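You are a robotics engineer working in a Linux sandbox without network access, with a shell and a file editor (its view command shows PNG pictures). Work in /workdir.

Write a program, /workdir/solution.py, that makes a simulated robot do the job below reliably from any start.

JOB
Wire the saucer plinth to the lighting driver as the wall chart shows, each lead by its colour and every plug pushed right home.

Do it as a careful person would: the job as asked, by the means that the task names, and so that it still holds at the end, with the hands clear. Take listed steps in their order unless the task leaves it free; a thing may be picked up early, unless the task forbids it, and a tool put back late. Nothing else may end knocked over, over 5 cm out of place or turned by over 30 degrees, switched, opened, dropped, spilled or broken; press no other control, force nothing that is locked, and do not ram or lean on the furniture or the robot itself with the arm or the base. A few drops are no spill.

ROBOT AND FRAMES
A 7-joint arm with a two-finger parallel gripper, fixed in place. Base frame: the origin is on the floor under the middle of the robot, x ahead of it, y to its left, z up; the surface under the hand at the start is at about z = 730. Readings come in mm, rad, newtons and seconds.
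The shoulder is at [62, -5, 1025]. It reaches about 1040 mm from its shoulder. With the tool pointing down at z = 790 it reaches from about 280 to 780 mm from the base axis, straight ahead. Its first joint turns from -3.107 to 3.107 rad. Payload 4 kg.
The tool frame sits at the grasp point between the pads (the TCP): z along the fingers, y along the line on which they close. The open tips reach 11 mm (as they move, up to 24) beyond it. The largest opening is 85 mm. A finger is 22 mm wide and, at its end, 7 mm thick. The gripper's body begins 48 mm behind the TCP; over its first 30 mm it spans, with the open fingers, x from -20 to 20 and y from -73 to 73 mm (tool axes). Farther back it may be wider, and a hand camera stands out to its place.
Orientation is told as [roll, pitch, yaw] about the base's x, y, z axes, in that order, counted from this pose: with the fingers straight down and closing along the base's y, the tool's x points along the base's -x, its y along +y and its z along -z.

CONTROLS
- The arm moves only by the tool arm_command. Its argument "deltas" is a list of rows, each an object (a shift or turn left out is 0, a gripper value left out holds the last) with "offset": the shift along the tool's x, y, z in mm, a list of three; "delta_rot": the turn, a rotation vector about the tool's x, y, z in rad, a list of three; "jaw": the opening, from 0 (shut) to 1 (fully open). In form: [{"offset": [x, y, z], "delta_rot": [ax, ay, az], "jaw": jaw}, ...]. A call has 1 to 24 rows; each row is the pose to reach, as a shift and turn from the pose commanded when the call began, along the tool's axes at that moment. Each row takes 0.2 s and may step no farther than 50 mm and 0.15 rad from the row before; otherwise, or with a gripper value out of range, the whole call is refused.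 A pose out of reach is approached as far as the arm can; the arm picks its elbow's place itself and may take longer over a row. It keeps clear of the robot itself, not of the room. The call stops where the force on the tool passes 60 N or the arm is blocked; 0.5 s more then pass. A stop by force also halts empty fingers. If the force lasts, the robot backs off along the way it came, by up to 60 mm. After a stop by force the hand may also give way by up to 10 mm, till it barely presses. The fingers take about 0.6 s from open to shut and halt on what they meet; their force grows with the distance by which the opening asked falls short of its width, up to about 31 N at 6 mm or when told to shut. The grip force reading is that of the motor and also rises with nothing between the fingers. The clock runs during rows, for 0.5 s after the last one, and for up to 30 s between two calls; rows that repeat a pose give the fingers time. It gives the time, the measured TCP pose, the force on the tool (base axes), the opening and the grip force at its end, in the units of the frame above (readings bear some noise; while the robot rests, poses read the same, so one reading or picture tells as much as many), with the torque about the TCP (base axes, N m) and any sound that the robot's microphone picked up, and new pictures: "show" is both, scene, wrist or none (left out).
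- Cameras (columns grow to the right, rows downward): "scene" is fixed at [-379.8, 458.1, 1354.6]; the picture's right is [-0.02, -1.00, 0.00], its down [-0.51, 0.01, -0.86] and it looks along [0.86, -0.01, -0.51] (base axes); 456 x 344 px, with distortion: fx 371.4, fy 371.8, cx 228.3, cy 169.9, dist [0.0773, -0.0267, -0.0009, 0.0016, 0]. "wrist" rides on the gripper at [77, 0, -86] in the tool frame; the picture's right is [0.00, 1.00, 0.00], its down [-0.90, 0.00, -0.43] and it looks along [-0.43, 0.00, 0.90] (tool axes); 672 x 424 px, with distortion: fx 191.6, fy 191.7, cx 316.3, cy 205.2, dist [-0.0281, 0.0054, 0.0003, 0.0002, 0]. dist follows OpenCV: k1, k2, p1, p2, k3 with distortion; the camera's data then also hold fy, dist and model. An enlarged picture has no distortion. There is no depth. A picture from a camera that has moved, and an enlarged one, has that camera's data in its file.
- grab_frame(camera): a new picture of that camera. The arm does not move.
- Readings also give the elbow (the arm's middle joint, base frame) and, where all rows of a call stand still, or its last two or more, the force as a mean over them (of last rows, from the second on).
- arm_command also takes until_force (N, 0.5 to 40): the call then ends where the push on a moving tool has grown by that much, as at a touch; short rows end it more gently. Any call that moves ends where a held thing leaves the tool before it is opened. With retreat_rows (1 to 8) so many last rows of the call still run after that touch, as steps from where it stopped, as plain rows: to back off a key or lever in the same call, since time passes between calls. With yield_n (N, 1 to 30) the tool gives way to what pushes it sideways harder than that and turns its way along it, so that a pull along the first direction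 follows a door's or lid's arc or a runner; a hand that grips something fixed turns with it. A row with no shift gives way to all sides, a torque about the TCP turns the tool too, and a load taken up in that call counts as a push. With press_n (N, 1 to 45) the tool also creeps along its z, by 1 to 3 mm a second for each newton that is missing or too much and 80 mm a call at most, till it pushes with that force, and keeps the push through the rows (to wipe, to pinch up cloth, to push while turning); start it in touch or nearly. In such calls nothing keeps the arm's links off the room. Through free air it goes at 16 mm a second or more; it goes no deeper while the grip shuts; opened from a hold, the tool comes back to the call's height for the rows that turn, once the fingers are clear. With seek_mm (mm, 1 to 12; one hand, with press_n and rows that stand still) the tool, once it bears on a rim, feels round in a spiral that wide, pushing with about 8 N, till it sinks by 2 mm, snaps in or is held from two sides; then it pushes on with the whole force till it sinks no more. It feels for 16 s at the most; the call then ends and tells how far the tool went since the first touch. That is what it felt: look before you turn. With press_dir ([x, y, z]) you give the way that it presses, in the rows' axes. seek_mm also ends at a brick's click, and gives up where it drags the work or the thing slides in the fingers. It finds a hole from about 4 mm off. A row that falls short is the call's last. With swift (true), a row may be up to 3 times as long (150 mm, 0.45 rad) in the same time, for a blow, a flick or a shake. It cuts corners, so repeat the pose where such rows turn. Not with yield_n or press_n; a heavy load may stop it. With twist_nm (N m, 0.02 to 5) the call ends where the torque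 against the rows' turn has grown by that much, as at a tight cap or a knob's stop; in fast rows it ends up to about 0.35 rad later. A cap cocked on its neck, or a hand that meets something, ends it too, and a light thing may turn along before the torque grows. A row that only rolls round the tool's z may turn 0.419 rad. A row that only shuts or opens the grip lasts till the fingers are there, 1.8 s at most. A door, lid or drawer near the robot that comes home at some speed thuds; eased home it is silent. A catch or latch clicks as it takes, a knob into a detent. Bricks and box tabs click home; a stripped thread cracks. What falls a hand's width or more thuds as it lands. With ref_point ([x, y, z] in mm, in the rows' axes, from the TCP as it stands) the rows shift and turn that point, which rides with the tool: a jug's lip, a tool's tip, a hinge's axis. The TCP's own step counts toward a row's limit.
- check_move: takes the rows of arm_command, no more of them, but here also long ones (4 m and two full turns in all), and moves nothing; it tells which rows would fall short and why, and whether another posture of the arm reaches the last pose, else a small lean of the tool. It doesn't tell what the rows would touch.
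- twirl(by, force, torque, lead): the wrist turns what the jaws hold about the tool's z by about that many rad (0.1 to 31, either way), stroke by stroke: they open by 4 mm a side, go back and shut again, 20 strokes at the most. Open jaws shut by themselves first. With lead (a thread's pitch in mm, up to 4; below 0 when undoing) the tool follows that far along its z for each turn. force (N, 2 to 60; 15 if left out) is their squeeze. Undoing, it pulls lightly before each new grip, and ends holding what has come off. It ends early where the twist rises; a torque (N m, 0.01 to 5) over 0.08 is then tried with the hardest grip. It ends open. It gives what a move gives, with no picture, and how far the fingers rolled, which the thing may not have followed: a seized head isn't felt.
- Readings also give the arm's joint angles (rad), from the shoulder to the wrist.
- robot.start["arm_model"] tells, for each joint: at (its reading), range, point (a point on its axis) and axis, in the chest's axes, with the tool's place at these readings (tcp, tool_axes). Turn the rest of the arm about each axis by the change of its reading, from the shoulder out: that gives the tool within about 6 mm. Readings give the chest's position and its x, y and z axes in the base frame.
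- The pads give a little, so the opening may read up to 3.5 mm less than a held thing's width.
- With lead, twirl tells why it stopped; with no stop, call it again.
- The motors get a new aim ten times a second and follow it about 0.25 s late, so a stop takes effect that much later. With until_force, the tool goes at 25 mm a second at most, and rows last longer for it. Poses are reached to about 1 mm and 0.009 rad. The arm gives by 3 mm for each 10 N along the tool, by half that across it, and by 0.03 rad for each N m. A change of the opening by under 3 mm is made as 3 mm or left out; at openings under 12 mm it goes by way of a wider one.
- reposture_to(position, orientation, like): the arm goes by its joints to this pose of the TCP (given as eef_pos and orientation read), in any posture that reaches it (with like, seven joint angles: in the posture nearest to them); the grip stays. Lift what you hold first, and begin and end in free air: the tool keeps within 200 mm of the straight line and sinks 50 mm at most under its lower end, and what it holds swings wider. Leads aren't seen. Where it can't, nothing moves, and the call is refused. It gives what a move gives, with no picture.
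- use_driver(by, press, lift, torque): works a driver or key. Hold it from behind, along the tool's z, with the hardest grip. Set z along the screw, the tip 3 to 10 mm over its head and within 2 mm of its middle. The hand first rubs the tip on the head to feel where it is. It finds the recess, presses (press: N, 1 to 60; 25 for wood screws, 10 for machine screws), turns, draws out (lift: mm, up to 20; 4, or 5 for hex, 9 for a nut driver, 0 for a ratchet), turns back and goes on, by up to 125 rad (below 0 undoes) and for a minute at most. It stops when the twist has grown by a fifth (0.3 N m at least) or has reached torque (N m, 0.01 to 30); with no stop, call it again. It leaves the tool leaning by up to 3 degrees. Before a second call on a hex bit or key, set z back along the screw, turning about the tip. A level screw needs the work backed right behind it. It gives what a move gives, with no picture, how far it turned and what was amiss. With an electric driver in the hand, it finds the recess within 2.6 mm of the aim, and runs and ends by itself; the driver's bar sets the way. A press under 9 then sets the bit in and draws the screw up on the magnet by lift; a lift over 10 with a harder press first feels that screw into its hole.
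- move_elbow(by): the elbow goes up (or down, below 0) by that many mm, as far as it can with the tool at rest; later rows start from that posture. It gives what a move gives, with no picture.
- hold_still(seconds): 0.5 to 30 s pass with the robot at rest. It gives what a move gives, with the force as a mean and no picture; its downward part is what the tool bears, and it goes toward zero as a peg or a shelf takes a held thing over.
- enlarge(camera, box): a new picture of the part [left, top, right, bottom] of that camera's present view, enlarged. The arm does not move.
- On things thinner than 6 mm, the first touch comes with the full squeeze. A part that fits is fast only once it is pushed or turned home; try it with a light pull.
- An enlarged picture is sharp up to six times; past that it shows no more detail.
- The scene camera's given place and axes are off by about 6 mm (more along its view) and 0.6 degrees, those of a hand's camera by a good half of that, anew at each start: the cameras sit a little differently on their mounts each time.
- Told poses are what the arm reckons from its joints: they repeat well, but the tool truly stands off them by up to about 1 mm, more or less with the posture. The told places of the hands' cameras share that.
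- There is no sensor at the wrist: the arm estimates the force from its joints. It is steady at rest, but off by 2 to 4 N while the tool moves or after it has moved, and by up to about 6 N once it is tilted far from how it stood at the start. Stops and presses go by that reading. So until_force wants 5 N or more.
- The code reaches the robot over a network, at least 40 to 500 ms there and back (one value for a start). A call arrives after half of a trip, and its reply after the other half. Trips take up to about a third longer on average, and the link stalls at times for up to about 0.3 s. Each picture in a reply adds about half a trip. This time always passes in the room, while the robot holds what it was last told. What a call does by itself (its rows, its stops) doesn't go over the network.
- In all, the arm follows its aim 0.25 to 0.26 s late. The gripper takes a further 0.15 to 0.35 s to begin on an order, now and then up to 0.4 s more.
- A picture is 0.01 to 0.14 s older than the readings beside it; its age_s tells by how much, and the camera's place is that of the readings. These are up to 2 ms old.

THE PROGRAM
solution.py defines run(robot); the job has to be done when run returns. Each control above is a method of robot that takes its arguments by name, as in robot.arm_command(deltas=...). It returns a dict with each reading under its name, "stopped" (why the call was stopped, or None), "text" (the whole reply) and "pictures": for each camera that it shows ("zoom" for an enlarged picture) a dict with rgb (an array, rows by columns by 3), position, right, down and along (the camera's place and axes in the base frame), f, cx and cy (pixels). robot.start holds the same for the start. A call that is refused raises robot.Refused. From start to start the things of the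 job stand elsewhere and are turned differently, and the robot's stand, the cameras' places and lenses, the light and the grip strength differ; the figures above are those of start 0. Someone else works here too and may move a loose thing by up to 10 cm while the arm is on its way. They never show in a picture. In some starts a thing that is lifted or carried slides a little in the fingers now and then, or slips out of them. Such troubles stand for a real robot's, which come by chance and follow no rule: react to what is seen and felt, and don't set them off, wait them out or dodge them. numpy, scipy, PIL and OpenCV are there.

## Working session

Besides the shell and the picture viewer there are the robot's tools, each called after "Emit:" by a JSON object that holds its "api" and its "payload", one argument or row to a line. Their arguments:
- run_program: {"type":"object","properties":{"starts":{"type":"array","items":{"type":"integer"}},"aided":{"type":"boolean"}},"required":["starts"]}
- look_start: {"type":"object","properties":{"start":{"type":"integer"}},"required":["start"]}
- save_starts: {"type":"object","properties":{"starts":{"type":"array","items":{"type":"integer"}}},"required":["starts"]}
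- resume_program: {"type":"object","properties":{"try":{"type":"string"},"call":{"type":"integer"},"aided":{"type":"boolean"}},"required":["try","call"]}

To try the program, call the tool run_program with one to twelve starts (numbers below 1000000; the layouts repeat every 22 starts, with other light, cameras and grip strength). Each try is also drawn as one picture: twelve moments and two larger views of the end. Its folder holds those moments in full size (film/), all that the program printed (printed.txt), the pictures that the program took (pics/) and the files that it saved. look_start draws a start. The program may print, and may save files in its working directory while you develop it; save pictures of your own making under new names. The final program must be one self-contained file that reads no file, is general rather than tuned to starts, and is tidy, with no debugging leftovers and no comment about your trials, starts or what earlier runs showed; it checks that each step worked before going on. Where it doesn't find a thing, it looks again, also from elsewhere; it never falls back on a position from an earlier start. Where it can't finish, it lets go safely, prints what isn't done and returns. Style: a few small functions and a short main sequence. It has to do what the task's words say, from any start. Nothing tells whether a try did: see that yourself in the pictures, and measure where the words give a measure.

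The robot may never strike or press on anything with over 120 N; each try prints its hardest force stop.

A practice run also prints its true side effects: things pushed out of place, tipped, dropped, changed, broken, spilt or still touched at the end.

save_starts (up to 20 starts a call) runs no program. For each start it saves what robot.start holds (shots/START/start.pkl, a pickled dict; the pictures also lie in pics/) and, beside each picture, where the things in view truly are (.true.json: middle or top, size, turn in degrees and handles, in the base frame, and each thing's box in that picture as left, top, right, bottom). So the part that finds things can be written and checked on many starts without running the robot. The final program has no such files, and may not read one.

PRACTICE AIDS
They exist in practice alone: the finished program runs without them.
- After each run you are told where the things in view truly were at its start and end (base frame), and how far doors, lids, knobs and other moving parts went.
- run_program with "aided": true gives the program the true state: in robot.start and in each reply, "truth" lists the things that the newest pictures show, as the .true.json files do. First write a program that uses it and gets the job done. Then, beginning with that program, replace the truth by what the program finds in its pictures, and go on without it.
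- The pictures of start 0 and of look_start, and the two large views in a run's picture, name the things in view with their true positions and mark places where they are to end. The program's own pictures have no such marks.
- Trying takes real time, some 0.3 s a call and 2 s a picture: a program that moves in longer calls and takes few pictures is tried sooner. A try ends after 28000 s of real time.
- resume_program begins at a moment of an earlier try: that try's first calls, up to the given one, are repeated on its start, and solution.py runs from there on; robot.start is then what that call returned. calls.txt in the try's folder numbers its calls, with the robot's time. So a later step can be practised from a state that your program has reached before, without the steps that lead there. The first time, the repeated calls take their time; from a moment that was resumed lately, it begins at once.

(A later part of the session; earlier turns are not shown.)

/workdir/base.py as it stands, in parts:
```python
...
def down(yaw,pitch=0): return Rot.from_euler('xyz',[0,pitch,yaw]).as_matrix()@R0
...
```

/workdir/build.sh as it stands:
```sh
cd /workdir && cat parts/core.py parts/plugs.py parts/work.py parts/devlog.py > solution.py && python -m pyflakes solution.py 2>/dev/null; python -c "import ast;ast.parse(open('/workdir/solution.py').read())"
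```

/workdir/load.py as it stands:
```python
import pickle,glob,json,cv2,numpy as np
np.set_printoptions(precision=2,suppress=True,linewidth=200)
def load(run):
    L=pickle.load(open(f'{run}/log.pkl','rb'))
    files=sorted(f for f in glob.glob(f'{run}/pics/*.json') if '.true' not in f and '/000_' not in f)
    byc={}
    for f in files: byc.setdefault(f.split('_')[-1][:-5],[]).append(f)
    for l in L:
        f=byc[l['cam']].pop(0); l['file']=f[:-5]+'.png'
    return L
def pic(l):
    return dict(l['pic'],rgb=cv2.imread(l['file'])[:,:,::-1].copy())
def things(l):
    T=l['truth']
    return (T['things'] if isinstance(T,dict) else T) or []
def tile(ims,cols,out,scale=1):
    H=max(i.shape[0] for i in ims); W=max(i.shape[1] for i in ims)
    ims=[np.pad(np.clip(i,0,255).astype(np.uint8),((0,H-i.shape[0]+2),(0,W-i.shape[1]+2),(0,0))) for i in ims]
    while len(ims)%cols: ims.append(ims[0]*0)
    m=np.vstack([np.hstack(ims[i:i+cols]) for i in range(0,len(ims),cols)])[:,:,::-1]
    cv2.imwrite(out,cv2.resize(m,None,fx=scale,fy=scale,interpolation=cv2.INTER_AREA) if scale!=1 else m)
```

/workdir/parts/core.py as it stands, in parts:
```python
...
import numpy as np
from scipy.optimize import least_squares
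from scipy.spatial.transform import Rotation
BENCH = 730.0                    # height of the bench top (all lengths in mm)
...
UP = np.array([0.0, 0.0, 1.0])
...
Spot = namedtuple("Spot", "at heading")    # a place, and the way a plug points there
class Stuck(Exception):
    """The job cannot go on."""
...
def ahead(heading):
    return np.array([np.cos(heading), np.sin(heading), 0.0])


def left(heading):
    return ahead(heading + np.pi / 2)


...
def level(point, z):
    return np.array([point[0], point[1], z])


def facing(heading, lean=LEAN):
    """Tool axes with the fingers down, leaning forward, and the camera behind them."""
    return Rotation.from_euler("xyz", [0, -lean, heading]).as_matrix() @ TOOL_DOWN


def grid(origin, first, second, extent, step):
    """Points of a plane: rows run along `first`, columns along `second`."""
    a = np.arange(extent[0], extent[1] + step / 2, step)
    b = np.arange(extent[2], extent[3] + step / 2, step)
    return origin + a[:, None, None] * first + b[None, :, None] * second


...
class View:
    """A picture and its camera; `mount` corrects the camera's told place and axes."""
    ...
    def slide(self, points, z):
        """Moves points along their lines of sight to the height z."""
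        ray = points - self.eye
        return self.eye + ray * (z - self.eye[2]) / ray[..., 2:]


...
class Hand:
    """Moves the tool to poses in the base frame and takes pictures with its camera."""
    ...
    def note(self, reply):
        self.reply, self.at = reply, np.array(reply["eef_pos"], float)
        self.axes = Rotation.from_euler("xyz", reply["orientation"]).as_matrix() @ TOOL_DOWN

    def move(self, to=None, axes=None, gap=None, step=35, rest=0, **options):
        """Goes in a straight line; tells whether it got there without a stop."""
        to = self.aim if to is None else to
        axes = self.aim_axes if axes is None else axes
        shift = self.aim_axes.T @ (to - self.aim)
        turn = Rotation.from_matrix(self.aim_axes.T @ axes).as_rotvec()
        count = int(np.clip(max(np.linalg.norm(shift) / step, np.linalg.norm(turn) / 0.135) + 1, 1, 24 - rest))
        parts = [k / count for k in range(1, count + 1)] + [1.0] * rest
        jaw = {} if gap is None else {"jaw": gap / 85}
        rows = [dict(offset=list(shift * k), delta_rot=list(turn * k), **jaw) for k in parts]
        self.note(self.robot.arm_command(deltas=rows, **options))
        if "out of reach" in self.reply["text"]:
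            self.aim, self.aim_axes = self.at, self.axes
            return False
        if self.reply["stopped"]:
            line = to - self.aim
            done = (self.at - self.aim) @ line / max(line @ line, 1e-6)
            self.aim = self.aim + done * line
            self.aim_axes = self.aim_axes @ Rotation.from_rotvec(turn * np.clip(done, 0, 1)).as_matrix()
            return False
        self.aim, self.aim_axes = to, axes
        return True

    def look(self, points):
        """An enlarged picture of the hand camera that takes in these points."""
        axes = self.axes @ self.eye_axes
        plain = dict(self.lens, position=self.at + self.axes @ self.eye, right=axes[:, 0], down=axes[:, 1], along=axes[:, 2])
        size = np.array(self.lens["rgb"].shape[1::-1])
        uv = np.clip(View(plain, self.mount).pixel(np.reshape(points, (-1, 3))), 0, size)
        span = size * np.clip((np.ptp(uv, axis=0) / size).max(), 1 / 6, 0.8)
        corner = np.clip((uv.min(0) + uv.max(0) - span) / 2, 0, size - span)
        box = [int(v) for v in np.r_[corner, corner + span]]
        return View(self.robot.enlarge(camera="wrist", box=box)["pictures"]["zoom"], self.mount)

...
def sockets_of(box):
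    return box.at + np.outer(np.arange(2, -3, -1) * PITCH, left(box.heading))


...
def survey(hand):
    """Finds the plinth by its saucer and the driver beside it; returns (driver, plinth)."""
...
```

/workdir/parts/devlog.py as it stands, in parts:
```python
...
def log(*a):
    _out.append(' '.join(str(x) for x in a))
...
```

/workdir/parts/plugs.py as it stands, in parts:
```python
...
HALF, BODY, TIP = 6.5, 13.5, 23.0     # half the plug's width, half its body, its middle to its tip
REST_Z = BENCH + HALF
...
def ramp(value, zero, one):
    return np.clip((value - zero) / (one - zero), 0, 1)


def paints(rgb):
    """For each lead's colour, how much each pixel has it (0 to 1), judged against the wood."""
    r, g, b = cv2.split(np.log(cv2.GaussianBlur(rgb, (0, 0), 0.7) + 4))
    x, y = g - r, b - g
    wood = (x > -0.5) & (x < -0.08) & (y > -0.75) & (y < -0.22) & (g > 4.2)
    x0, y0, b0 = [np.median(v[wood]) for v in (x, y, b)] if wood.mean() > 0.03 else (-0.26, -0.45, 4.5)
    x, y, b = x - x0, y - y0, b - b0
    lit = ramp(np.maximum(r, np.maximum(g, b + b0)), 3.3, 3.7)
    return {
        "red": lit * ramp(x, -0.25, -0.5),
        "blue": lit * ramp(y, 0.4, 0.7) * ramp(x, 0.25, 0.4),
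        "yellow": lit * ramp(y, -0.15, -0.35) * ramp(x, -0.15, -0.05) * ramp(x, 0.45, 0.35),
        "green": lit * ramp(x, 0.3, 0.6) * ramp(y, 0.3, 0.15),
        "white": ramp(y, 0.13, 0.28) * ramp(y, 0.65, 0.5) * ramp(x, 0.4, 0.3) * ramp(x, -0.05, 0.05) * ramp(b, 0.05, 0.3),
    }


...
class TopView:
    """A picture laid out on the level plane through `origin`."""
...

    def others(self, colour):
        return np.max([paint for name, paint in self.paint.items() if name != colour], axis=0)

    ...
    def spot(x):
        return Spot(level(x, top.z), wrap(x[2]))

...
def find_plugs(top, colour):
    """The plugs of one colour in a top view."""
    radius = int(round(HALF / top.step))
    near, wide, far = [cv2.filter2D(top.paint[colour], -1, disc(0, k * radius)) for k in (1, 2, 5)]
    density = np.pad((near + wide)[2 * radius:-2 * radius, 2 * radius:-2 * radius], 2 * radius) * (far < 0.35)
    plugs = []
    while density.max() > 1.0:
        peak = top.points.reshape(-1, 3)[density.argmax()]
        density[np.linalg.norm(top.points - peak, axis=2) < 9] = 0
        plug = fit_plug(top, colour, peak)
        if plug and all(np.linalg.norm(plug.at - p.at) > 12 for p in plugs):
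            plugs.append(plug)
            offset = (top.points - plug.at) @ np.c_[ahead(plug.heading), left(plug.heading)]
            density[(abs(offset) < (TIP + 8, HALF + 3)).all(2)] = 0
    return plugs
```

View /workdir/my/m.png

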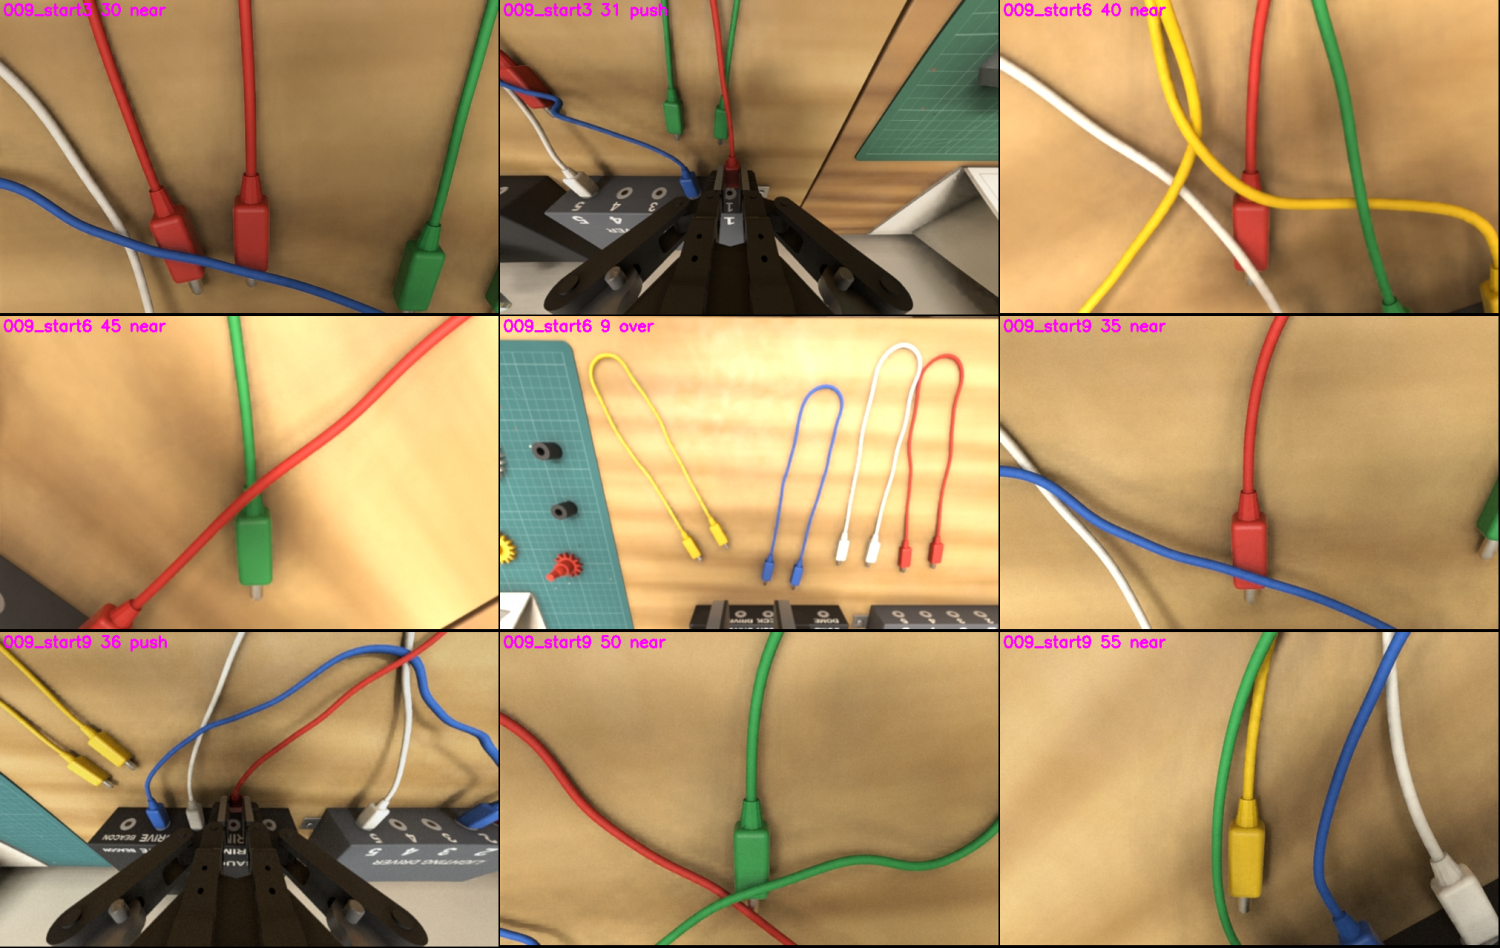

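```bash
cd /workdir && python - <<'EOF'
s=open('parts/core.py').read()
a=s.index('        self.note(self.robot.arm_command(deltas=rows'); b=s.index('    def look(self')
s=s[:a]+'''        self.note(self.robot.arm_command(deltas=rows, **options))
        tilt = Rotation.from_matrix(axes.T @ self.axes).magnitude()
        self.aim = to if np.linalg.norm(to - self.at) < 1.3 else self.at
        self.aim_axes = axes if tilt < 0.01 else self.axes
        return not self.reply["stopped"] and np.linalg.norm(to - self.at) < 12

'''+s[b:]
s=s.replace('"""Goes in a straight line; tells whether it got there without a stop."""','"""Goes in a straight line; tells whether it got about there without a stop."""')
open('parts/core.py','w').write(s)
s=open('parts/plugs.py').read()
s=s.replace('''"blue": lit * ramp(y, 0.4, 0.7) * ramp(x, 0.25, 0.4),''','''"blue": lit * ramp(y, 0.45, 0.65) * ramp(x, 0.05, 0.2) * ramp(y - x, 0.05, 0.2),''')
open('parts/plugs.py','w').write(s)
EOF
cat > parts/work.py <<'EOF'


def track_of(top, plug, colour):
    """Follows the cord back from a plug, under whatever crosses it, in steps of 5 mm."""
    track = [Spot(plug.at - TIP * ahead(plug.heading), plug.heading)]
    seen = top.paint[colour] + 0.5 * top.others(colour)
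    while len(track) < 26:
        at, heading = track[-1]
        turns = np.linspace(-0.7, 0.7, 29)
        rays = np.array([at - np.outer(np.arange(3, 16), ahead(heading + turn)) for turn in turns])
        weight = top.sample(seen, rays).mean(1) - 0.2 * abs(turns)
        if weight.max() < 0.3:
            break
        heading += np.average(turns, weights=np.maximum(weight - 0.85 * weight.max(), 0))
        track.append(Spot(at - 5 * ahead(heading), heading))
    return track


def room_map(top, plug, track, site):
    """For each place, how far it is from anything but bare wood and this end of this lead."""
    things = np.uint8(np.max(list(top.paint.values()), axis=0) > 0.6)
    things = cv2.morphologyEx(things, cv2.MORPH_OPEN, np.ones((2, 2)))
    own = [(plug.at + s * ahead(plug.heading), 9.5) for s in range(-19, 20, 2)] + [(spot.at, 5.5) for spot in track]
    for at, radius in own:
        things[np.linalg.norm(top.points - at, axis=2) < radius] = 0
    for box in site.boxes:
        along, across = top.about(box)
        things[(along > -8) & (abs(across) < BOX_HALF + 18)] = 1
    return cv2.distanceTransform(1 - things, cv2.DIST_L2, 5).clip(0, 500) * top.step


# ---------------------------------------------------------------- looking at the bench

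CHART = [("red", "RIM"), ("blue", "DRIVE"), ("yellow", "DOME"), ("green", "BEACON"), ("white", "DECK")]
PLINTH_SOCKETS = ["DOME", "RIM", "DECK", "DRIVE", "BEACON"]
ORDER = ["white", "red", "blue", "yellow", "green"]
BOX_HALF = 100
OPEN, ROOM = 21, 21               # the gap with which the fingers go round a plug, and the room that takes

Sight = namedtuple("Sight", "plug room")


class Site:
    """The two boxes, the middle of their front, and each lead's two seats."""

    def __init__(self, driver, plinth):
        def seat(box, index):
            return Spot(sockets_of(box)[index] - BODY * ahead(box.heading), box.heading)

        self.boxes = driver, plinth
        self.front = Spot(level((driver.at + plinth.at) / 2, REST_Z), driver.heading)
        self.seats = {colour: [seat(driver, number), seat(plinth, PLINTH_SOCKETS.index(name))]
                      for number, (colour, name) in enumerate(CHART)}

    def place(self, back, across):
        return self.front.at - back * ahead(self.front.heading) + across * left(self.front.heading)


def look_down(hand, site, centre, depth, width, step, height=270, behind=0):
    """A top view that reaches so far about `centre`, taken from right above it or a little behind."""
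    heading = site.front.heading
    axes, extent = facing(heading, 0), (-depth, depth, -width, width)
    hand.move(level(centre, BENCH + height) - behind * ahead(heading) - axes @ hand.eye, axes)
    return TopView(hand.look(grid(centre, ahead(heading), left(heading), extent, 10)), Spot(centre, heading), extent, step)


def room_at(top, plug, colour, site):
    room = room_map(top, plug, track_of(top, plug, colour), site)
    return float(top.sample(room, plug.at - 3 * ahead(plug.heading)))


def overview(hand, site, colours):
    """The loose plugs of each colour, and the room about them."""
    loose = {colour: [] for colour in colours}
    for across in (150, -150):
        top = look_down(hand, site, site.place(135, across), 185, 205, 1, 370, 40)
        for colour, sights in loose.items():
            for plug in find_plugs(top, colour):
                known = [s.plug.at for s in sights] + [top.view.slide(seat.at, REST_Z) for seat in site.seats[colour]]
                if all(np.linalg.norm(plug.at - at) > 12 for at in known):
                    sights.append(Sight(plug, room_at(top, plug, colour, site)))
    return loose


def look_close(hand, site, plug, colour, reach=55):
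    """A close top view, and the plug as it lies there, or None."""
    top = look_down(hand, site, plug.at, reach, reach, 0.5 if reach < 80 else 1, behind=15)
    near = [p for p in find_plugs(top, colour) if np.linalg.norm(p.at - plug.at) < 15]
    return top, near[0] if near else None


# ---------------------------------------------------------------- handling plugs

def hold(plug, back=0.0, up=0.0):
    """The tool's pose that holds a plug by its sides, or would after going forward and down."""
    axes = facing(plug.heading)
    return plug.at - (3 + back) * ahead(plug.heading) - 17 * axes[:, 2] + (3 + up) * UP, axes


def holds_plug(hand):
    return abs(hand.reply["gripper_width"] - 2 * HALF) < 1.5


def let_go(hand):
    hand.move(gap=OPEN + 2, rest=2)
    hand.move(hand.aim - 65 * hand.aim_axes[:, 2], step=20)


def take(hand, plug):
    """Grips a lying plug and lifts it; tells whether it is in the fingers."""
    hand.move(*hold(plug, up=70), gap=OPEN)
    hand.move(*hold(plug, up=25), step=20)
    hand.move(*hold(plug), step=8)
    hand.move(gap=0, rest=3)
    if holds_plug(hand):
        hand.move(*hold(plug, back=15, up=12), step=8)
        hand.move(*hold(plug, back=20, up=60), step=20)
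    return holds_plug(hand)


def draw_out(hand, site, plug, colour):
    """Takes a hemmed-in plug by its cord, draws it out and lays it where there is room."""
    hand.robot.tag = "clear"  #DBG
    top = look_down(hand, site, plug.at - 40 * ahead(plug.heading), 130, 130, 1, 330, 10)
    track = track_of(top, plug, colour)
    room = room_map(top, plug, track, site)
    grips = track[2:] or [Spot(plug.at - 33 * ahead(plug.heading), plug.heading)]
    grip = max(grips, key=lambda g: min(top.sample(room, g.at), 20) - 0.05 * np.linalg.norm(g.at - plug.at))
    out = -np.linalg.norm(grip.at - plug.at).clip(45, 70) * ahead(grip.heading)
    along, across = top.about(site.front)
    merit = np.minimum(room, 34) - 0.12 * np.linalg.norm(top.points - plug.at - out, axis=2)
    merit[(along > -60) | (along < -260) | (abs(across) > 280)] = -99
    shift = top.points.reshape(-1, 3)[merit.argmax()] - plug.at
    log("CLEAR", colour, "track", len(track), "grip", np.linalg.norm(grip.at - plug.at), top.sample(room, grip.at), "shift", shift, merit.max())
    hand.robot.log[-1]["plan"] = dict(plug=tuple(plug), track=[t.at for t in track], grip=tuple(grip), out=out, shift=shift)  #DBG
    at, axes = level(grip.at, BENCH + 25), facing(grip.heading, 0)
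    hand.move(at + 70 * UP, axes, gap=16)
    hand.move(at + 20 * UP, step=20)
    hand.move(at, step=7)
    hand.move(gap=0, rest=3)
    log("CORD", hand.reply["gripper_width"])
    hand.move(at + out + 8 * UP, step=10)
    hand.move(at + (out + shift) / 2 + 45 * UP, step=15)
    hand.move(at + shift + 35 * UP, step=15)
    hand.move(at + shift + 3 * UP, step=10)
    let_go(hand)


def push_home(hand, seat):
    """Carries the held plug to its socket and pushes it in; tells whether it snapped home."""
    for back, up, step in ((35, 40, 30), (15, 0, 12)):
        if not (hand.move(*hold(seat, back, up), step=step) and holds_plug(hand)):
            return False
    hand.look(grid(seat.at, ahead(seat.heading), left(seat.heading), (-50, 30, -30, 30), 10))  #DBG
    for force in (22, 38):
        hand.move(*hold(seat, back=-20), step=3, until_force=force)
        short = (hold(seat)[0] - hand.at) @ ahead(seat.heading)
        log("PUSH", force, round(short, 1), hand.reply.get("heard"))
        if "snap" in str(hand.reply.get("heard")):
            return True
        if not -4 < short < 6.5:
            break
    return False


def lay_down(hand, site):
    """Puts a plug that did not go in back on the bench, clear of the boxes."""
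    heading = site.front.heading
    back = max(70 + (hand.at - site.front.at) @ ahead(heading), 0)
    hand.move(hand.aim - back * ahead(heading), step=10)
    hand.move(level(hand.aim, BENCH + 30), step=8, until_force=8)


def next_step(site, loose, empty):
    """The colour, plug and seat to do next: a begun lead first, then those that lie free."""
    options = []
    for colour, seats in empty.items():
        sights = loose[colour]
        if not seats or len(sights) < len(seats):
            continue
        side = left(np.angle(sum(np.exp(1j * s.plug.heading) for s in sights)))
        sights = sorted(sights[:len(seats)], key=lambda s: -s.plug.at @ side)
        hemmed = sum(s.room < ROOM for s in sights)
        for sight, seat, outward in zip(sights, seats, (1, -1)):
            way = (seat.at - sight.plug.at) @ left(seat.heading) * outward
            options.append(((len(seats), hemmed, ORDER.index(colour), sight.room < ROOM, way < -10, abs(way)), colour, sight.plug, seat))
    if not options:
        raise Stuck("no plug found")
    return min(options, key=lambda option: option[0])[1:]


def run(robot):
    hand = Hand(robot)
    site = Site(*survey(hand))
    hand.boxes = site.boxes  #DBG
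    empty = {colour: list(seats) for colour, seats in site.seats.items()}
    for _ in range(26):
        robot.tag = "over"  #DBG
        loose = overview(hand, site, empty)
        if not any(empty.values()):
            break
        log("LOOSE", {c: [(s.plug.at[:2].round(), round(s.room)) for s in v] for c, v in loose.items()})
        colour, plug, seat = next_step(site, loose, empty)
        robot.tag = "near"  #DBG
        top, close = look_close(hand, site, plug, colour)
        room = room_at(top, close, colour, site) if close else 0
        log("CHOSE", colour, close, round(room, 1))
        if room < ROOM:
            draw_out(hand, site, close or plug, colour)
            continue
        robot.tag = "push"  #DBG
        if take(hand, close) and push_home(hand, seat):
            empty[colour] = [s for s in empty[colour] if s is not seat]
        else:
            log("FAILED", hand.reply["gripper_width"])
            if hand.reply["gripper_width"] > 2:
                lay_down(hand, site)
        let_go(hand)
    print("left:", {c: len(v) for c, v in empty.items() if v})
EOF
python - <<'EOF'
s=open('/workdir/parts/plugs.py').read()
s=s.replace('''    def others(self''','''    def about(self, spot):
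        """How far each place lies ahead of a spot, and to its left."""
        return (self.points - spot.at) @ ahead(spot.heading), (self.points - spot.at) @ left(spot.heading)

    def sample(self, values, points):
        cells = (points - self.points[0, 0]) @ self.frame.T / self.step
        return map_coordinates(values, np.moveaxis(np.atleast_2d(cells), -1, 0), order=1).reshape(cells.shape[:-1])

    def others(self''')
s=s.replace('''            offset = (top.points - plug.at) @ np.c_[ahead(plug.heading), left(plug.heading)]
            density[(abs(offset) < (TIP + 8, HALF + 3)).all(2)] = 0''','''            along, across = top.about(plug)
            density[(abs(along) < TIP + 8) & (abs(across) < HALF + 3)] = 0''')
open('/workdir/parts/plugs.py','w').write(s)
s=open('/workdir/parts/core.py').read()
s=s.replace("from scipy.optimize","from scipy.ndimage import map_coordinates\nfrom scipy.optimize")
open('/workdir/parts/core.py','w').write(s)
EOF
sh build.sh
cat > t7.py <<'EOF'
from load import *
exec(open('parts/core.py').read()+open('parts/plugs.py').read()+open('parts/work.py').read())
ims=[]
for run,idx in (('009_start3',(28,33,55,56)),('009_start6',(9,38,43)),('009_start9',(48,53))):
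    L=load('runs/'+run)
    for i in idx:
        l=L[i]; site=Site(*[Spot(*b) for b in l['hand']['boxes']]); v=View(pic(l),l['hand']['mount'])
        across=150*np.sign((l['hand']['at']-site.front.at)@left(site.front.heading))
        top=TopView(v,Spot(site.place(135,across),site.front.heading),(-185,185,-205,205),1)
        im=top.rgb.astype(np.uint8).copy()
        px=lambda p: tuple(int(x) for x in ((p-top.points[0,0])@top.frame.T/top.step)[::-1])
        for c in ORDER:
            for p in find_plugs(top,c):
                tr=track_of(top,p,c); r=room_at(top,p,c,site)
                for t in tr: cv2.circle(im,px(t.at),1,(0,0,0),-1)
                cv2.circle(im,px(p.at-3*ahead(p.heading)),int(r),(255,0,255) if r<21 else (0,255,255),1)
        ims.append(im[::-1,::-1])
tile(ims,3,'my/m.png')
EOF
time python t7.py
```

```text
real	0m15.651s
user	0m14.878s
sys	0m0.788s
```

View /workdir/my/m.png

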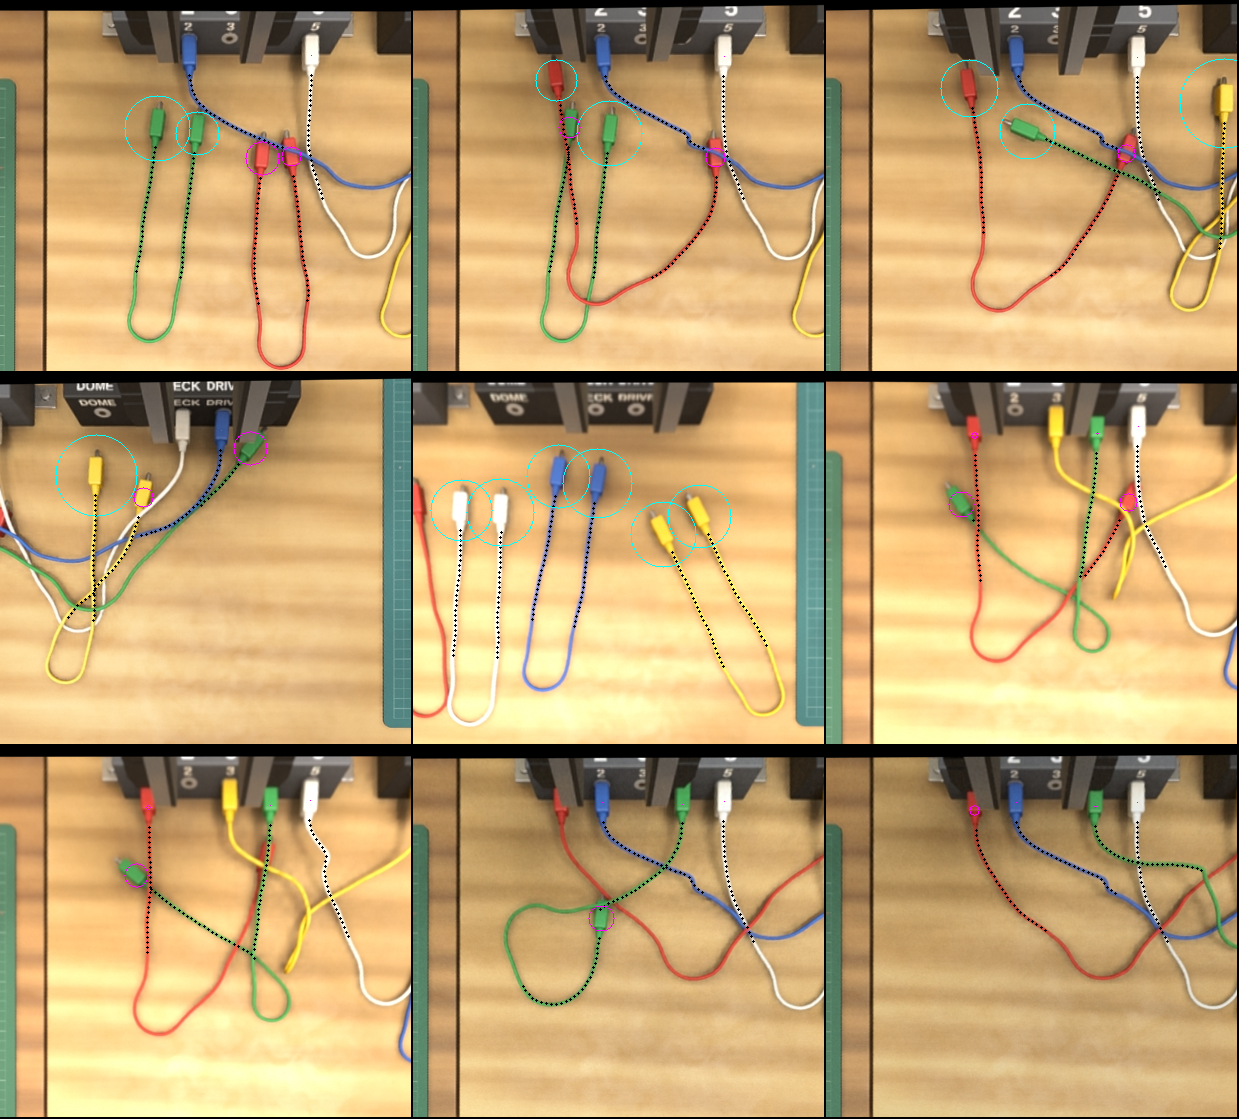

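Emit:
{"api": "run_program", "payload": {
  "starts": [3,6,9,0],
  "aided": true
}}

```text
start 3: the program ran to its end; ended at 754 s after 459 calls; force stops 0; side effects: none; picture: runs/010_start3/film.png
truly, at the start (base frame, mm): green lead middle [76.0, 514.0, 733.0]; green plug middle [162.0, 605.0, 736.0], turned -53.0 degrees; green plug middle [186.0, 573.0, 736.0], turned -53.0 degrees; red lead middle [143.0, 409.0, 733.0]; red plug middle [214.0, 510.0, 736.0], turned -50.0 degrees; red plug middle [246.0, 481.0, 736.0], turned -41.0 degrees; white lead middle [207.0, 427.0, 733.0]; white plug middle [316.0, 489.0, 736.0], turned -65.0 degrees; white plug middle [328.0, 453.0, 736.0], turned -71.0 degrees; blue lead middle [273.0, 255.0, 733.0]; blue plug middle [325.0, 372.0, 736.0], turned -33.0 degrees; blue plug middle [352.0, 345.0, 736.0], turned -35.0 degrees; yellow lead middle [301.0, 207.0, 733.0]; yellow plug middle [374.0, 302.0, 736.0], turned -41.0 degrees; yellow plug middle [401.0, 285.0, 736.0], turned -46.0 degrees; spacer middle [474.0, 106.0, 743.0], turned -45.0 degrees
truly, at the end (base frame, mm): green lead middle [313.0, 402.0, 744.0]; green plug middle [279.0, 570.0, 756.0], turned -47.0 degrees; green plug middle [488.0, 362.0, 756.0], turned -45.0 degrees; red lead middle [249.0, 511.0, 744.0]; red plug middle [200.0, 651.0, 756.0], turned -45.0 degrees; red plug middle [407.0, 443.0, 756.0], turned -47.0 degrees; white lead middle [282.0, 441.0, 739.0]; white plug middle [308.0, 543.0, 736.0], turned -106.0 degrees; blue lead middle [295.0, 420.0, 743.0]; blue plug middle [460.0, 389.0, 756.0], turned -62.0 degrees; blue plug middle [286.0, 476.0, 746.0], turned -108.0 degrees; yellow lead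 middle [234.0, 418.0, 737.0]; yellow plug middle [254.0, 596.0, 756.0], turned -43.0 degrees; yellow plug middle [357.0, 287.0, 736.0], turned -117.0 degrees; crew cabin middle [-23.0, 716.0, 775.0], turned -45.0 degrees; beacon middle [-101.0, 653.0, 762.0], turned -45.0 degrees
left: {'blue': 1, 'yellow': 1}

start 6: the program crashed; ended at 427 s after 239 calls; force stops 0; side effects: none; picture: runs/010_start6/film.png
truly, at the start (base frame, mm): green lead middle [22.0, 558.0, 733.0]; green plug middle [68.0, 673.0, 736.0], turned -31.0 degrees; green plug middle [103.0, 652.0, 736.0], turned -31.0 degrees; red lead middle [137.0, 447.0, 733.0]; red plug middle [194.0, 557.0, 736.0], turned -37.0 degrees; red plug middle [227.0, 534.0, 736.0], turned -37.0 degrees; white lead middle [174.0, 400.0, 732.0]; white plug middle [253.0, 496.0, 736.0], turned -49.0 degrees; white plug middle [280.0, 466.0, 736.0], turned -49.0 degrees; blue lead middle [257.0, 365.0, 732.0]; blue plug middle [346.0, 452.0, 736.0], turned -55.0 degrees; blue plug middle [369.0, 419.0, 736.0], turned -55.0 degrees; yellow lead middle [358.0, 216.0, 732.0]; yellow plug middle [377.0, 339.0, 736.0], turned -18.0 degrees; yellow plug middle [415.0, 326.0, 736.0], turned -18.0 degrees; spacer middle [484.0, 187.0, 743.0], turned -45.0 degrees
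truly, at the end (base frame, mm): green lead middle [283.0, 433.0, 741.0]; green plug middle [245.0, 605.0, 756.0], turned -44.0 degrees; green plug middle [452.0, 398.0, 756.0], turned -46.0 degrees; red lead middle [201.0, 516.0, 742.0]; red plug middle [164.0, 686.0, 756.0], turned -44.0 degrees; red plug middle [372.0, 478.0, 756.0], turned -46.0 degrees; white lead middle [298.0, 434.0, 762.0]; white plug middle [272.0, 578.0, 756.0], turned -44.0 degrees; white plug middle [398.0, 451.0, 756.0], turned -45.0 degrees; blue lead middle [251.0, 484.0, 744.0]; blue plug middle [191.0, 659.0, 756.0], turned -45.0 degrees; blue plug middle [425.0, 424.0, 756.0], turned -45.0 degrees; yellow lead middle [351.0, 205.0, 732.0]; yellow plug middle [368.0, 310.0, 736.0], turned -35.0 degrees; yellow plug middle [415.0, 326.0, 736.0], turned -19.0 degrees; spacer middle [484.0, 187.0, 743.0], turned -45.0 degrees
Traceback (most recent call last):
  File "solution.py", line 621, in run
    _run(spy)
    ~~~~^^^^^
  File "solution.py", line 572, in run
    colour, plug, seat = next_step(site, loose, empty)
                         ~~~~~~~~~^^^^^^^^^^^^^^^^^^^^
  File "solution.py", line 557, in next_step
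    raise Stuck("no plug found")
<run_path>.Stuck: no plug found

start 9: the program crashed; ended at 331 s after 202 calls; force stops 0; side effects: none; picture: runs/010_start9/film.png
truly, at the start (base frame, mm): green lead middle [98.0, 512.0, 733.0]; green plug middle [190.0, 596.0, 736.0], turned -57.0 degrees; green plug middle [212.0, 563.0, 736.0], turned -57.0 degrees; red lead middle [182.0, 439.0, 733.0]; red plug middle [261.0, 536.0, 736.0], turned -48.0 degrees; red plug middle [288.0, 506.0, 736.0], turned -48.0 degrees; white lead middle [311.0, 324.0, 732.0]; white plug middle [349.0, 442.0, 736.0], turned -27.0 degrees; white plug middle [384.0, 424.0, 736.0], turned -27.0 degrees; blue lead middle [342.0, 253.0, 732.0]; blue plug middle [413.0, 355.0, 736.0], turned -44.0 degrees; blue plug middle [442.0, 327.0, 736.0], turned -44.0 degrees; yellow lead middle [490.0, 204.0, 732.0]; yellow plug middle [507.0, 324.0, 736.0], turned -12.0 degrees; yellow plug middle [546.0, 316.0, 736.0], turned -12.0 degrees; rover middle [-80.0, 589.0, 746.0], turned -37.0 degrees
truly, at the end (base frame, mm): green lead middle [385.0, 400.0, 746.0]; green plug middle [351.0, 570.0, 756.0], turned -44.0 degrees; green plug middle [557.0, 362.0, 756.0], turned -48.0 degrees; red lead middle [305.0, 482.0, 742.0]; red plug middle [270.0, 651.0, 756.0], turned -45.0 degrees; red plug middle [478.0, 443.0, 756.0], turned -46.0 degrees; white lead middle [358.0, 402.0, 742.0]; white plug middle [378.0, 543.0, 756.0], turned -45.0 degrees; white plug middle [505.0, 416.0, 756.0], turned -45.0 degrees; blue lead middle [307.0, 279.0, 732.0]; blue plug middle [379.0, 380.0, 737.0], turned -43.0 degrees; blue plug middle [388.0, 369.0, 736.0], turned -46.0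 degrees; yellow lead middle [234.0, 465.0, 738.0]; yellow plug middle [324.0, 597.0, 756.0], turned -45.0 degrees; yellow plug middle [339.0, 339.0, 742.0], turned -127.0 degrees; spacer middle [590.0, 152.0, 743.0], turned -45.0 degrees
Traceback (most recent call last):
  File "solution.py", line 621, in run
    _run(spy)
    ~~~~^^^^^
  File "solution.py", line 572, in run
    colour, plug, seat = next_step(site, loose, empty)
                         ~~~~~~~~~^^^^^^^^^^^^^^^^^^^^
  File "solution.py", line 557, in next_step
    raise Stuck("no plug found")
<run_path>.Stuck: no plug found

start 0: the program crashed; ended at 370 s after 221 calls; force stops 0; side effects: none; picture: runs/010_start0/film.png
truly, at the start (base frame, mm): green lead middle [138.0, 534.0, 733.0]; green plug middle [209.0, 637.0, 736.0], turned -44.0 degrees; green plug middle [237.0, 609.0, 736.0], turned -44.0 degrees; red lead middle [236.0, 477.0, 733.0]; red plug middle [289.0, 590.0, 736.0], turned -34.0 degrees; red plug middle [322.0, 567.0, 736.0], turned -34.0 degrees; white lead middle [381.0, 394.0, 734.0]; white plug middle [414.0, 513.0, 736.0], turned -23.0 degrees; white plug middle [450.0, 497.0, 736.0], turned -23.0 degrees; blue lead middle [259.0, 342.0, 732.0]; blue plug middle [343.0, 433.0, 736.0], turned -52.0 degrees; blue plug middle [368.0, 401.0, 736.0], turned -52.0 degrees; yellow lead middle [474.0, 291.0, 732.0]; yellow plug middle [555.0, 385.0, 736.0], turned -50.0 degrees; yellow plug middle [581.0, 354.0, 736.0], turned -50.0 degrees; spacer middle [580.0, 141.0, 743.0], turned -45.0 degrees
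truly, at the end (base frame, mm): green lead middle [424.0, 435.0, 743.0]; green plug middle [386.0, 605.0, 756.0], turned -45.0 degrees; green plug middle [594.0, 398.0, 756.0], turned -45.0 degrees; red lead middle [344.0, 512.0, 742.0]; red plug middle [306.0, 686.0, 756.0], turned -44.0 degrees; red plug middle [513.0, 478.0, 756.0], turned -47.0 degrees; white lead middle [397.0, 432.0, 739.0]; white plug middle [413.0, 578.0, 756.0], turned -45.0 degrees; white plug middle [540.0, 451.0, 756.0], turned -46.0 degrees; blue lead middle [393.0, 484.0, 747.0]; blue plug middle [333.0, 659.0, 756.0], turned -45.0 degrees; blue plug middle [567.0, 424.0, 756.0], turned -45.0 degrees; yellow lead middle [474.0, 291.0, 732.0]; yellow plug middle [555.0, 385.0, 736.0], turned -50.0 degrees; yellow plug middle [581.0, 354.0, 736.0], turned -50.0 degrees; spacer middle [626.0, 187.0, 743.0], turned -45.0 degrees
Traceback (most recent call last):
  File "solution.py", line 621, in run
    _run(spy)
    ~~~~^^^^^
  File "solution.py", line 572, in run
    colour, plug, seat = next_step(site, loose, empty)
                         ~~~~~~~~~^^^^^^^^^^^^^^^^^^^^
  File "solution.py", line 557, in next_step
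    raise Stuck("no plug found")
<run_path>.Stuck: no plug found
```

```bash
cd /workdir; cat > brief.sh <<'EOF'
for d in "$@"; do echo "== $d"; grep -v '^  ' $d/dbg.txt | grep -v '^LOOSE\|^CAL' | sed 's/Spot(at=array(\[//; s/, *736.5 *\]), heading=\(-\?[0-9]*\.[0-9]\{0,2\}\)[0-9e-]*)/ h\1/' | awk '/^CHOSE/{printf "\n"} {printf "%s | ", $0}' | cut -c1-230; echo; done
EOF
sh brief.sh runs/010_*
```

```text
== runs/010_start0

CHOSE white 414.43, 511.65 h1.15 34.0 | PUSH 22 0.6 snap | 
CHOSE white 451.13, 496.07 h1.11 39.8 | PUSH 22 -0.8 snap | 
CHOSE red 289.42, 588.82 h0.96 33.7 | PUSH 22 0.3 snap | 
CHOSE red 322.69, 566.79 h0.93 250.0 | PUSH 22 1.0 snap | 
CHOSE green 238.45, 608.08 h0.79 34.9 | PUSH 22 -1.1 snap | 
CHOSE green 263.01, 582.05 h2.23 11.9 | CLEAR green track 26 grip 92.89537044350213 22.66589 shift [ 66.98 -55.57   0.  ] 30.43474887807952 | CORD 2.0 | 
CHOSE green 329.87, 518.31 h2.18 35.5 | PUSH 22 6.1 None | PUSH 38 -2.4 snap | 
CHOSE blue 369.99, 416.61 h0.55 9.8 | CLEAR blue track 26 grip 77.97310325561675 20.104982 shift [-70.08 -24.64   0.  ] 32.5869759280776 | CORD 2.0 | 
CHOSE blue 305.85, 392.6  h0.37 26.4 | PUSH 22 1.1 snap | 
CHOSE blue 364.25, 395.98 h0.60 17.1 | CLEAR blue track 26 grip 56.29910945912014 20.60283 shift [-71.26   4.2    0.  ] 32.18969144471612 | CORD 2.3 | 
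CHOSE blue 308.67, 388.25 h-0.23 22.1 | PUSH 22 -0.6 snap | 

== runs/010_start3

CHOSE white 315.34, 489.42 h0.43 31.5 | PUSH 22 0.6 snap | 
CHOSE white 329.33, 453.35 h0.43 56.3 | PUSH 22 1.1 snap | 
CHOSE yellow 373.88, 302.68 h0.86 23.9 | PUSH 22 1.1 snap | 
CHOSE yellow None 0 | CLEAR yellow track 26 grip 32.99900984455103 37.74107 shift [-39.19  21.38   0.  ] 33.82840256882237 | CORD 2.5 | 
CHOSE green 185.36, 573.19 h0.64 35.1 | PUSH 22 -0.5 snap | 
CHOSE yellow None 0 | CLEAR yellow track 26 grip 32.99854127492247 22.172161 shift [-35.79   7.41   0.  ] 31.630371834749198 | CORD 2.5 | 
CHOSE green 174.61, 536.97 h2.09 37.3 | PUSH 22 -0.5 snap | 
CHOSE red 212.74, 508.46 h0.74 13.8 | CLEAR red track 26 grip 32.999574563211105 20.639158 shift [-42.26 -18.48   0.  ] 32.24225744189908 | CORD 2.1 | 
CHOSE yellow None 0 | CLEAR yellow track 26 grip 32.99950140998001 29.863052 shift [-38.25  19.2    0.  ] 32.90475731887673 | CORD 1.5 | 
CHOSE red 173.31, 492.65 h0.71 23.0 | PUSH 22 -0.1 snap | 
CHOSE red 216.13, 485.98 h0.20 10.4 | CLEAR red track 26 grip 32.99920354227151 21.552162 shift [-44.15   4.08   0.  ] 32.48175411899977 | CORD 2.5 | 
CHOSE red 178.55, 488.24 h0.02 31.5 | PUSH 22 3.7 None | PUSH 38 -0.6 snap | 
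CHOSE blue 347.77, 360.77 h-0.71 13.9 | CLEAR blue track 26 grip 52.98562016708789 22.265915 shift [-18.9   94.05   0.  ] 26.124982733621668 | CORD 2.1 | 
CHOSE blue 329.26, 399.16 h-0.55 10.6 | CLEAR blue track 26 grip 62.99806145949799 14.758965 shift [ 12.01 -14.9    0.  ] 24.245383275872676 | CORD 2.1 | 
CHOSE blue 312.97, 359.65 h-1.25 17.1 | CLEAR blue track 26 grip 32.96586422790043 17.454391 shift [-48.6  -40.47   0.  ] 23.538701217674543 | CORD 1.5 | 
CHOSE blue 266.65, 325.32 h-1.94 21.4 | PUSH 22 0.2 snap | 
CHOSE yellow None 0 | CLEAR yellow track 26 grip 32.999739623871555 29.373709 shift [-43.19   5.39   0.  ] 33.01561587329597 | CORD 2.1 | 
CHOSE blue 335.12, 392.87 h-1.42 15.3 | CLEAR blue track 26 grip 32.96406343881639 13.764131 shift [-39.79  96.15   0.  ] 24.594245364638766 | CORD 2.5 | 
CHOSE blue 313.34, 484.51 h-1.17 13.1 | CLEAR blue track 5 grip 32.93382767340607 5.707445 shift [-20.47  -9.08   0.  ] 28.31070053051139 | CORD 2.5 | 
CHOSE blue 286.13, 470.68 h-0.94 21.7 | FAILED 18.4 | 
CHOSE blue 284.82, 470.95 h-0.88 21.9 | FAILED 18.1 | 
CHOSE blue 283.86, 472.7  h-0.88 23.2 | FAILED 18.1 | 
CHOSE blue 284.01, 473.68 h-0.88 23.9 | FAILED 18.1 | 
CHOSE blue 283.61, 474.78 h-0.88 23.9 | FAILED 18.1 | 
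CHOSE blue 284.36, 475.4  h-0.88 35.8 | FAILED 18.4 | 
CHOSE blue 285.38, 476.09 h-0.85 23.3 | FAILED 18.4 | 

== runs/010_start6

CHOSE white 253.76, 496.36 h0.72 33.9 | PUSH 22 -0.5 snap | 
CHOSE white 280.08, 465.95 h0.71 46.9 | PUSH 22 -0.2 snap | 
CHOSE yellow None 0 | CLEAR yellow track 26 grip 32.99968804450053 36.640293 shift [-14.8  -42.89   0.  ] 33.955591492459035 | CORD 2.3 | 
CHOSE green 102.74, 652.69 h1.03 34.9 | PUSH 22 -0.2 snap | 
CHOSE green 149.01, 569.48 h2.06 35.4 | PUSH 22 4.3 None | PUSH 38 -1.5 snap | 
CHOSE red 194.92, 557.94 h0.92 19.2 | CLEAR red track 26 grip 32.99586229624338 37.598827 shift [-26.2  -36.89   0.  ] 33.96612205870169 | CORD 5.9 | 
CHOSE red 168.86, 525.48 h0.91 41.3 | PUSH 22 -0.5 snap | 
CHOSE red 226.87, 535.15 h0.45 9.5 | CLEAR red track 26 grip 37.99669204225507 21.512094 shift [-46.45 -19.88   0.  ] 33.316589587365556 | CORD 2.3 | 
CHOSE red 185.89, 513.98 h0.08 31.8 | PUSH 22 0.0 snap | 
CHOSE blue 369.52, 419.46 h0.60 22.0 | PUSH 22 0.8 snap | 
CHOSE blue None 0 | CLEAR blue track 26 grip 47.98514528296341 21.856815 shift [-25.29 -40.49   0.  ] 31.56753843558216 | CORD 2.6 | 
CHOSE blue 319.89, 419.16 h0.60 30.1 | PUSH 22 0.4 snap | 

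== runs/010_start9

CHOSE white 347.58, 442.54 h1.11 34.2 | PUSH 22 0.0 snap | 
CHOSE white 384.46, 425.31 h0.89 250.0 | PUSH 22 0.1 snap | 
CHOSE red 259.6 , 535.83 h0.72 33.7 | PUSH 22 0.6 snap | 
CHOSE red 287.  , 506.16 h0.62 50.1 | PUSH 22 -0.4 snap | 
CHOSE yellow 506.3 , 325.15 h1.37 33.3 | PUSH 22 -1.6 snap | 
CHOSE green 189.25, 595.83 h0.57 48.2 | PUSH 22 -0.4 snap | 
CHOSE green 265.83, 533.19 h0.69 9.6 | CLEAR green track 26 grip 47.98321901561407 23.979198 shift [-47.11 -30.43   0.  ] 32.90098782509727 | CORD 2.9 | 
CHOSE green 224.7 , 495.49 h0.67 23.7 | PUSH 22 -0.1 snap | 
CHOSE yellow 526.94, 322.15 h0.0 10.0 | CLEAR yellow track 26 grip 52.896015094034425 22.368063 shift [-64.76   7.75   0.  ] 32.50550061645468 | CORD 2.9 | 
CHOSE yellow 442.26, 325.39 h-0.09 11.9 | CLEAR yellow track 26 grip 132.06303707764283 18.210505 shift [-78.05  63.28   0.  ] 27.505301312536545 | CORD 1.9 | 
```

```bash
cd /workdir && cat > t8.py <<'EOF'
from load import *
import sys
exec(open('parts/core.py').read()+open('parts/plugs.py').read()+open('parts/work.py').read())
COL=dict(red=(255,0,0),blue=(0,80,255),yellow=(255,255,0),green=(0,255,0),white=(255,255,255))
ims=[]
for a in sys.argv[2:]:
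    run,idx=a.split(':'); L=load('runs/'+run)
    for i in idx.split(','):
        l=L[int(i)]; im=pic(l)['rgb']; P=paints(im.astype(np.float32))
        ims+=[im,sum(P[c][...,None]*np.array(COL[c]) for c in COL)]
tile(ims,int(sys.argv[1]),'my/m.png',min(1,1500/(674*int(sys.argv[1]))))
EOF
grep -B1 'CHOSE.*None' runs/010_start3/dbg.txt runs/010_start6/dbg.txt | grep pic; for s in 0 6 9; do grep pic runs/010_start$s/dbg.txt | tail -1; done
```

```text
runs/010_start3/dbg.txt-  pic 78 zoom near index 22
runs/010_start3/dbg.txt-  pic 114 zoom near index 30
runs/010_start3/dbg.txt-  pic 168 zoom near index 42
runs/010_start3/dbg.txt-  pic 313 zoom near index 74
runs/010_start6/dbg.txt-  pic 60 zoom near index 18
runs/010_start6/dbg.txt-  pic 205 zoom near index 50
  pic 221 zoom over index 53
  pic 239 zoom over index 57
  pic 202 zoom over index 49
```

```bash
cd /workdir && python t8.py 4 010_start3:22,42 010_start6:18,50,57 010_start0:53 010_start9:49,48
```

```text
(no output)
```

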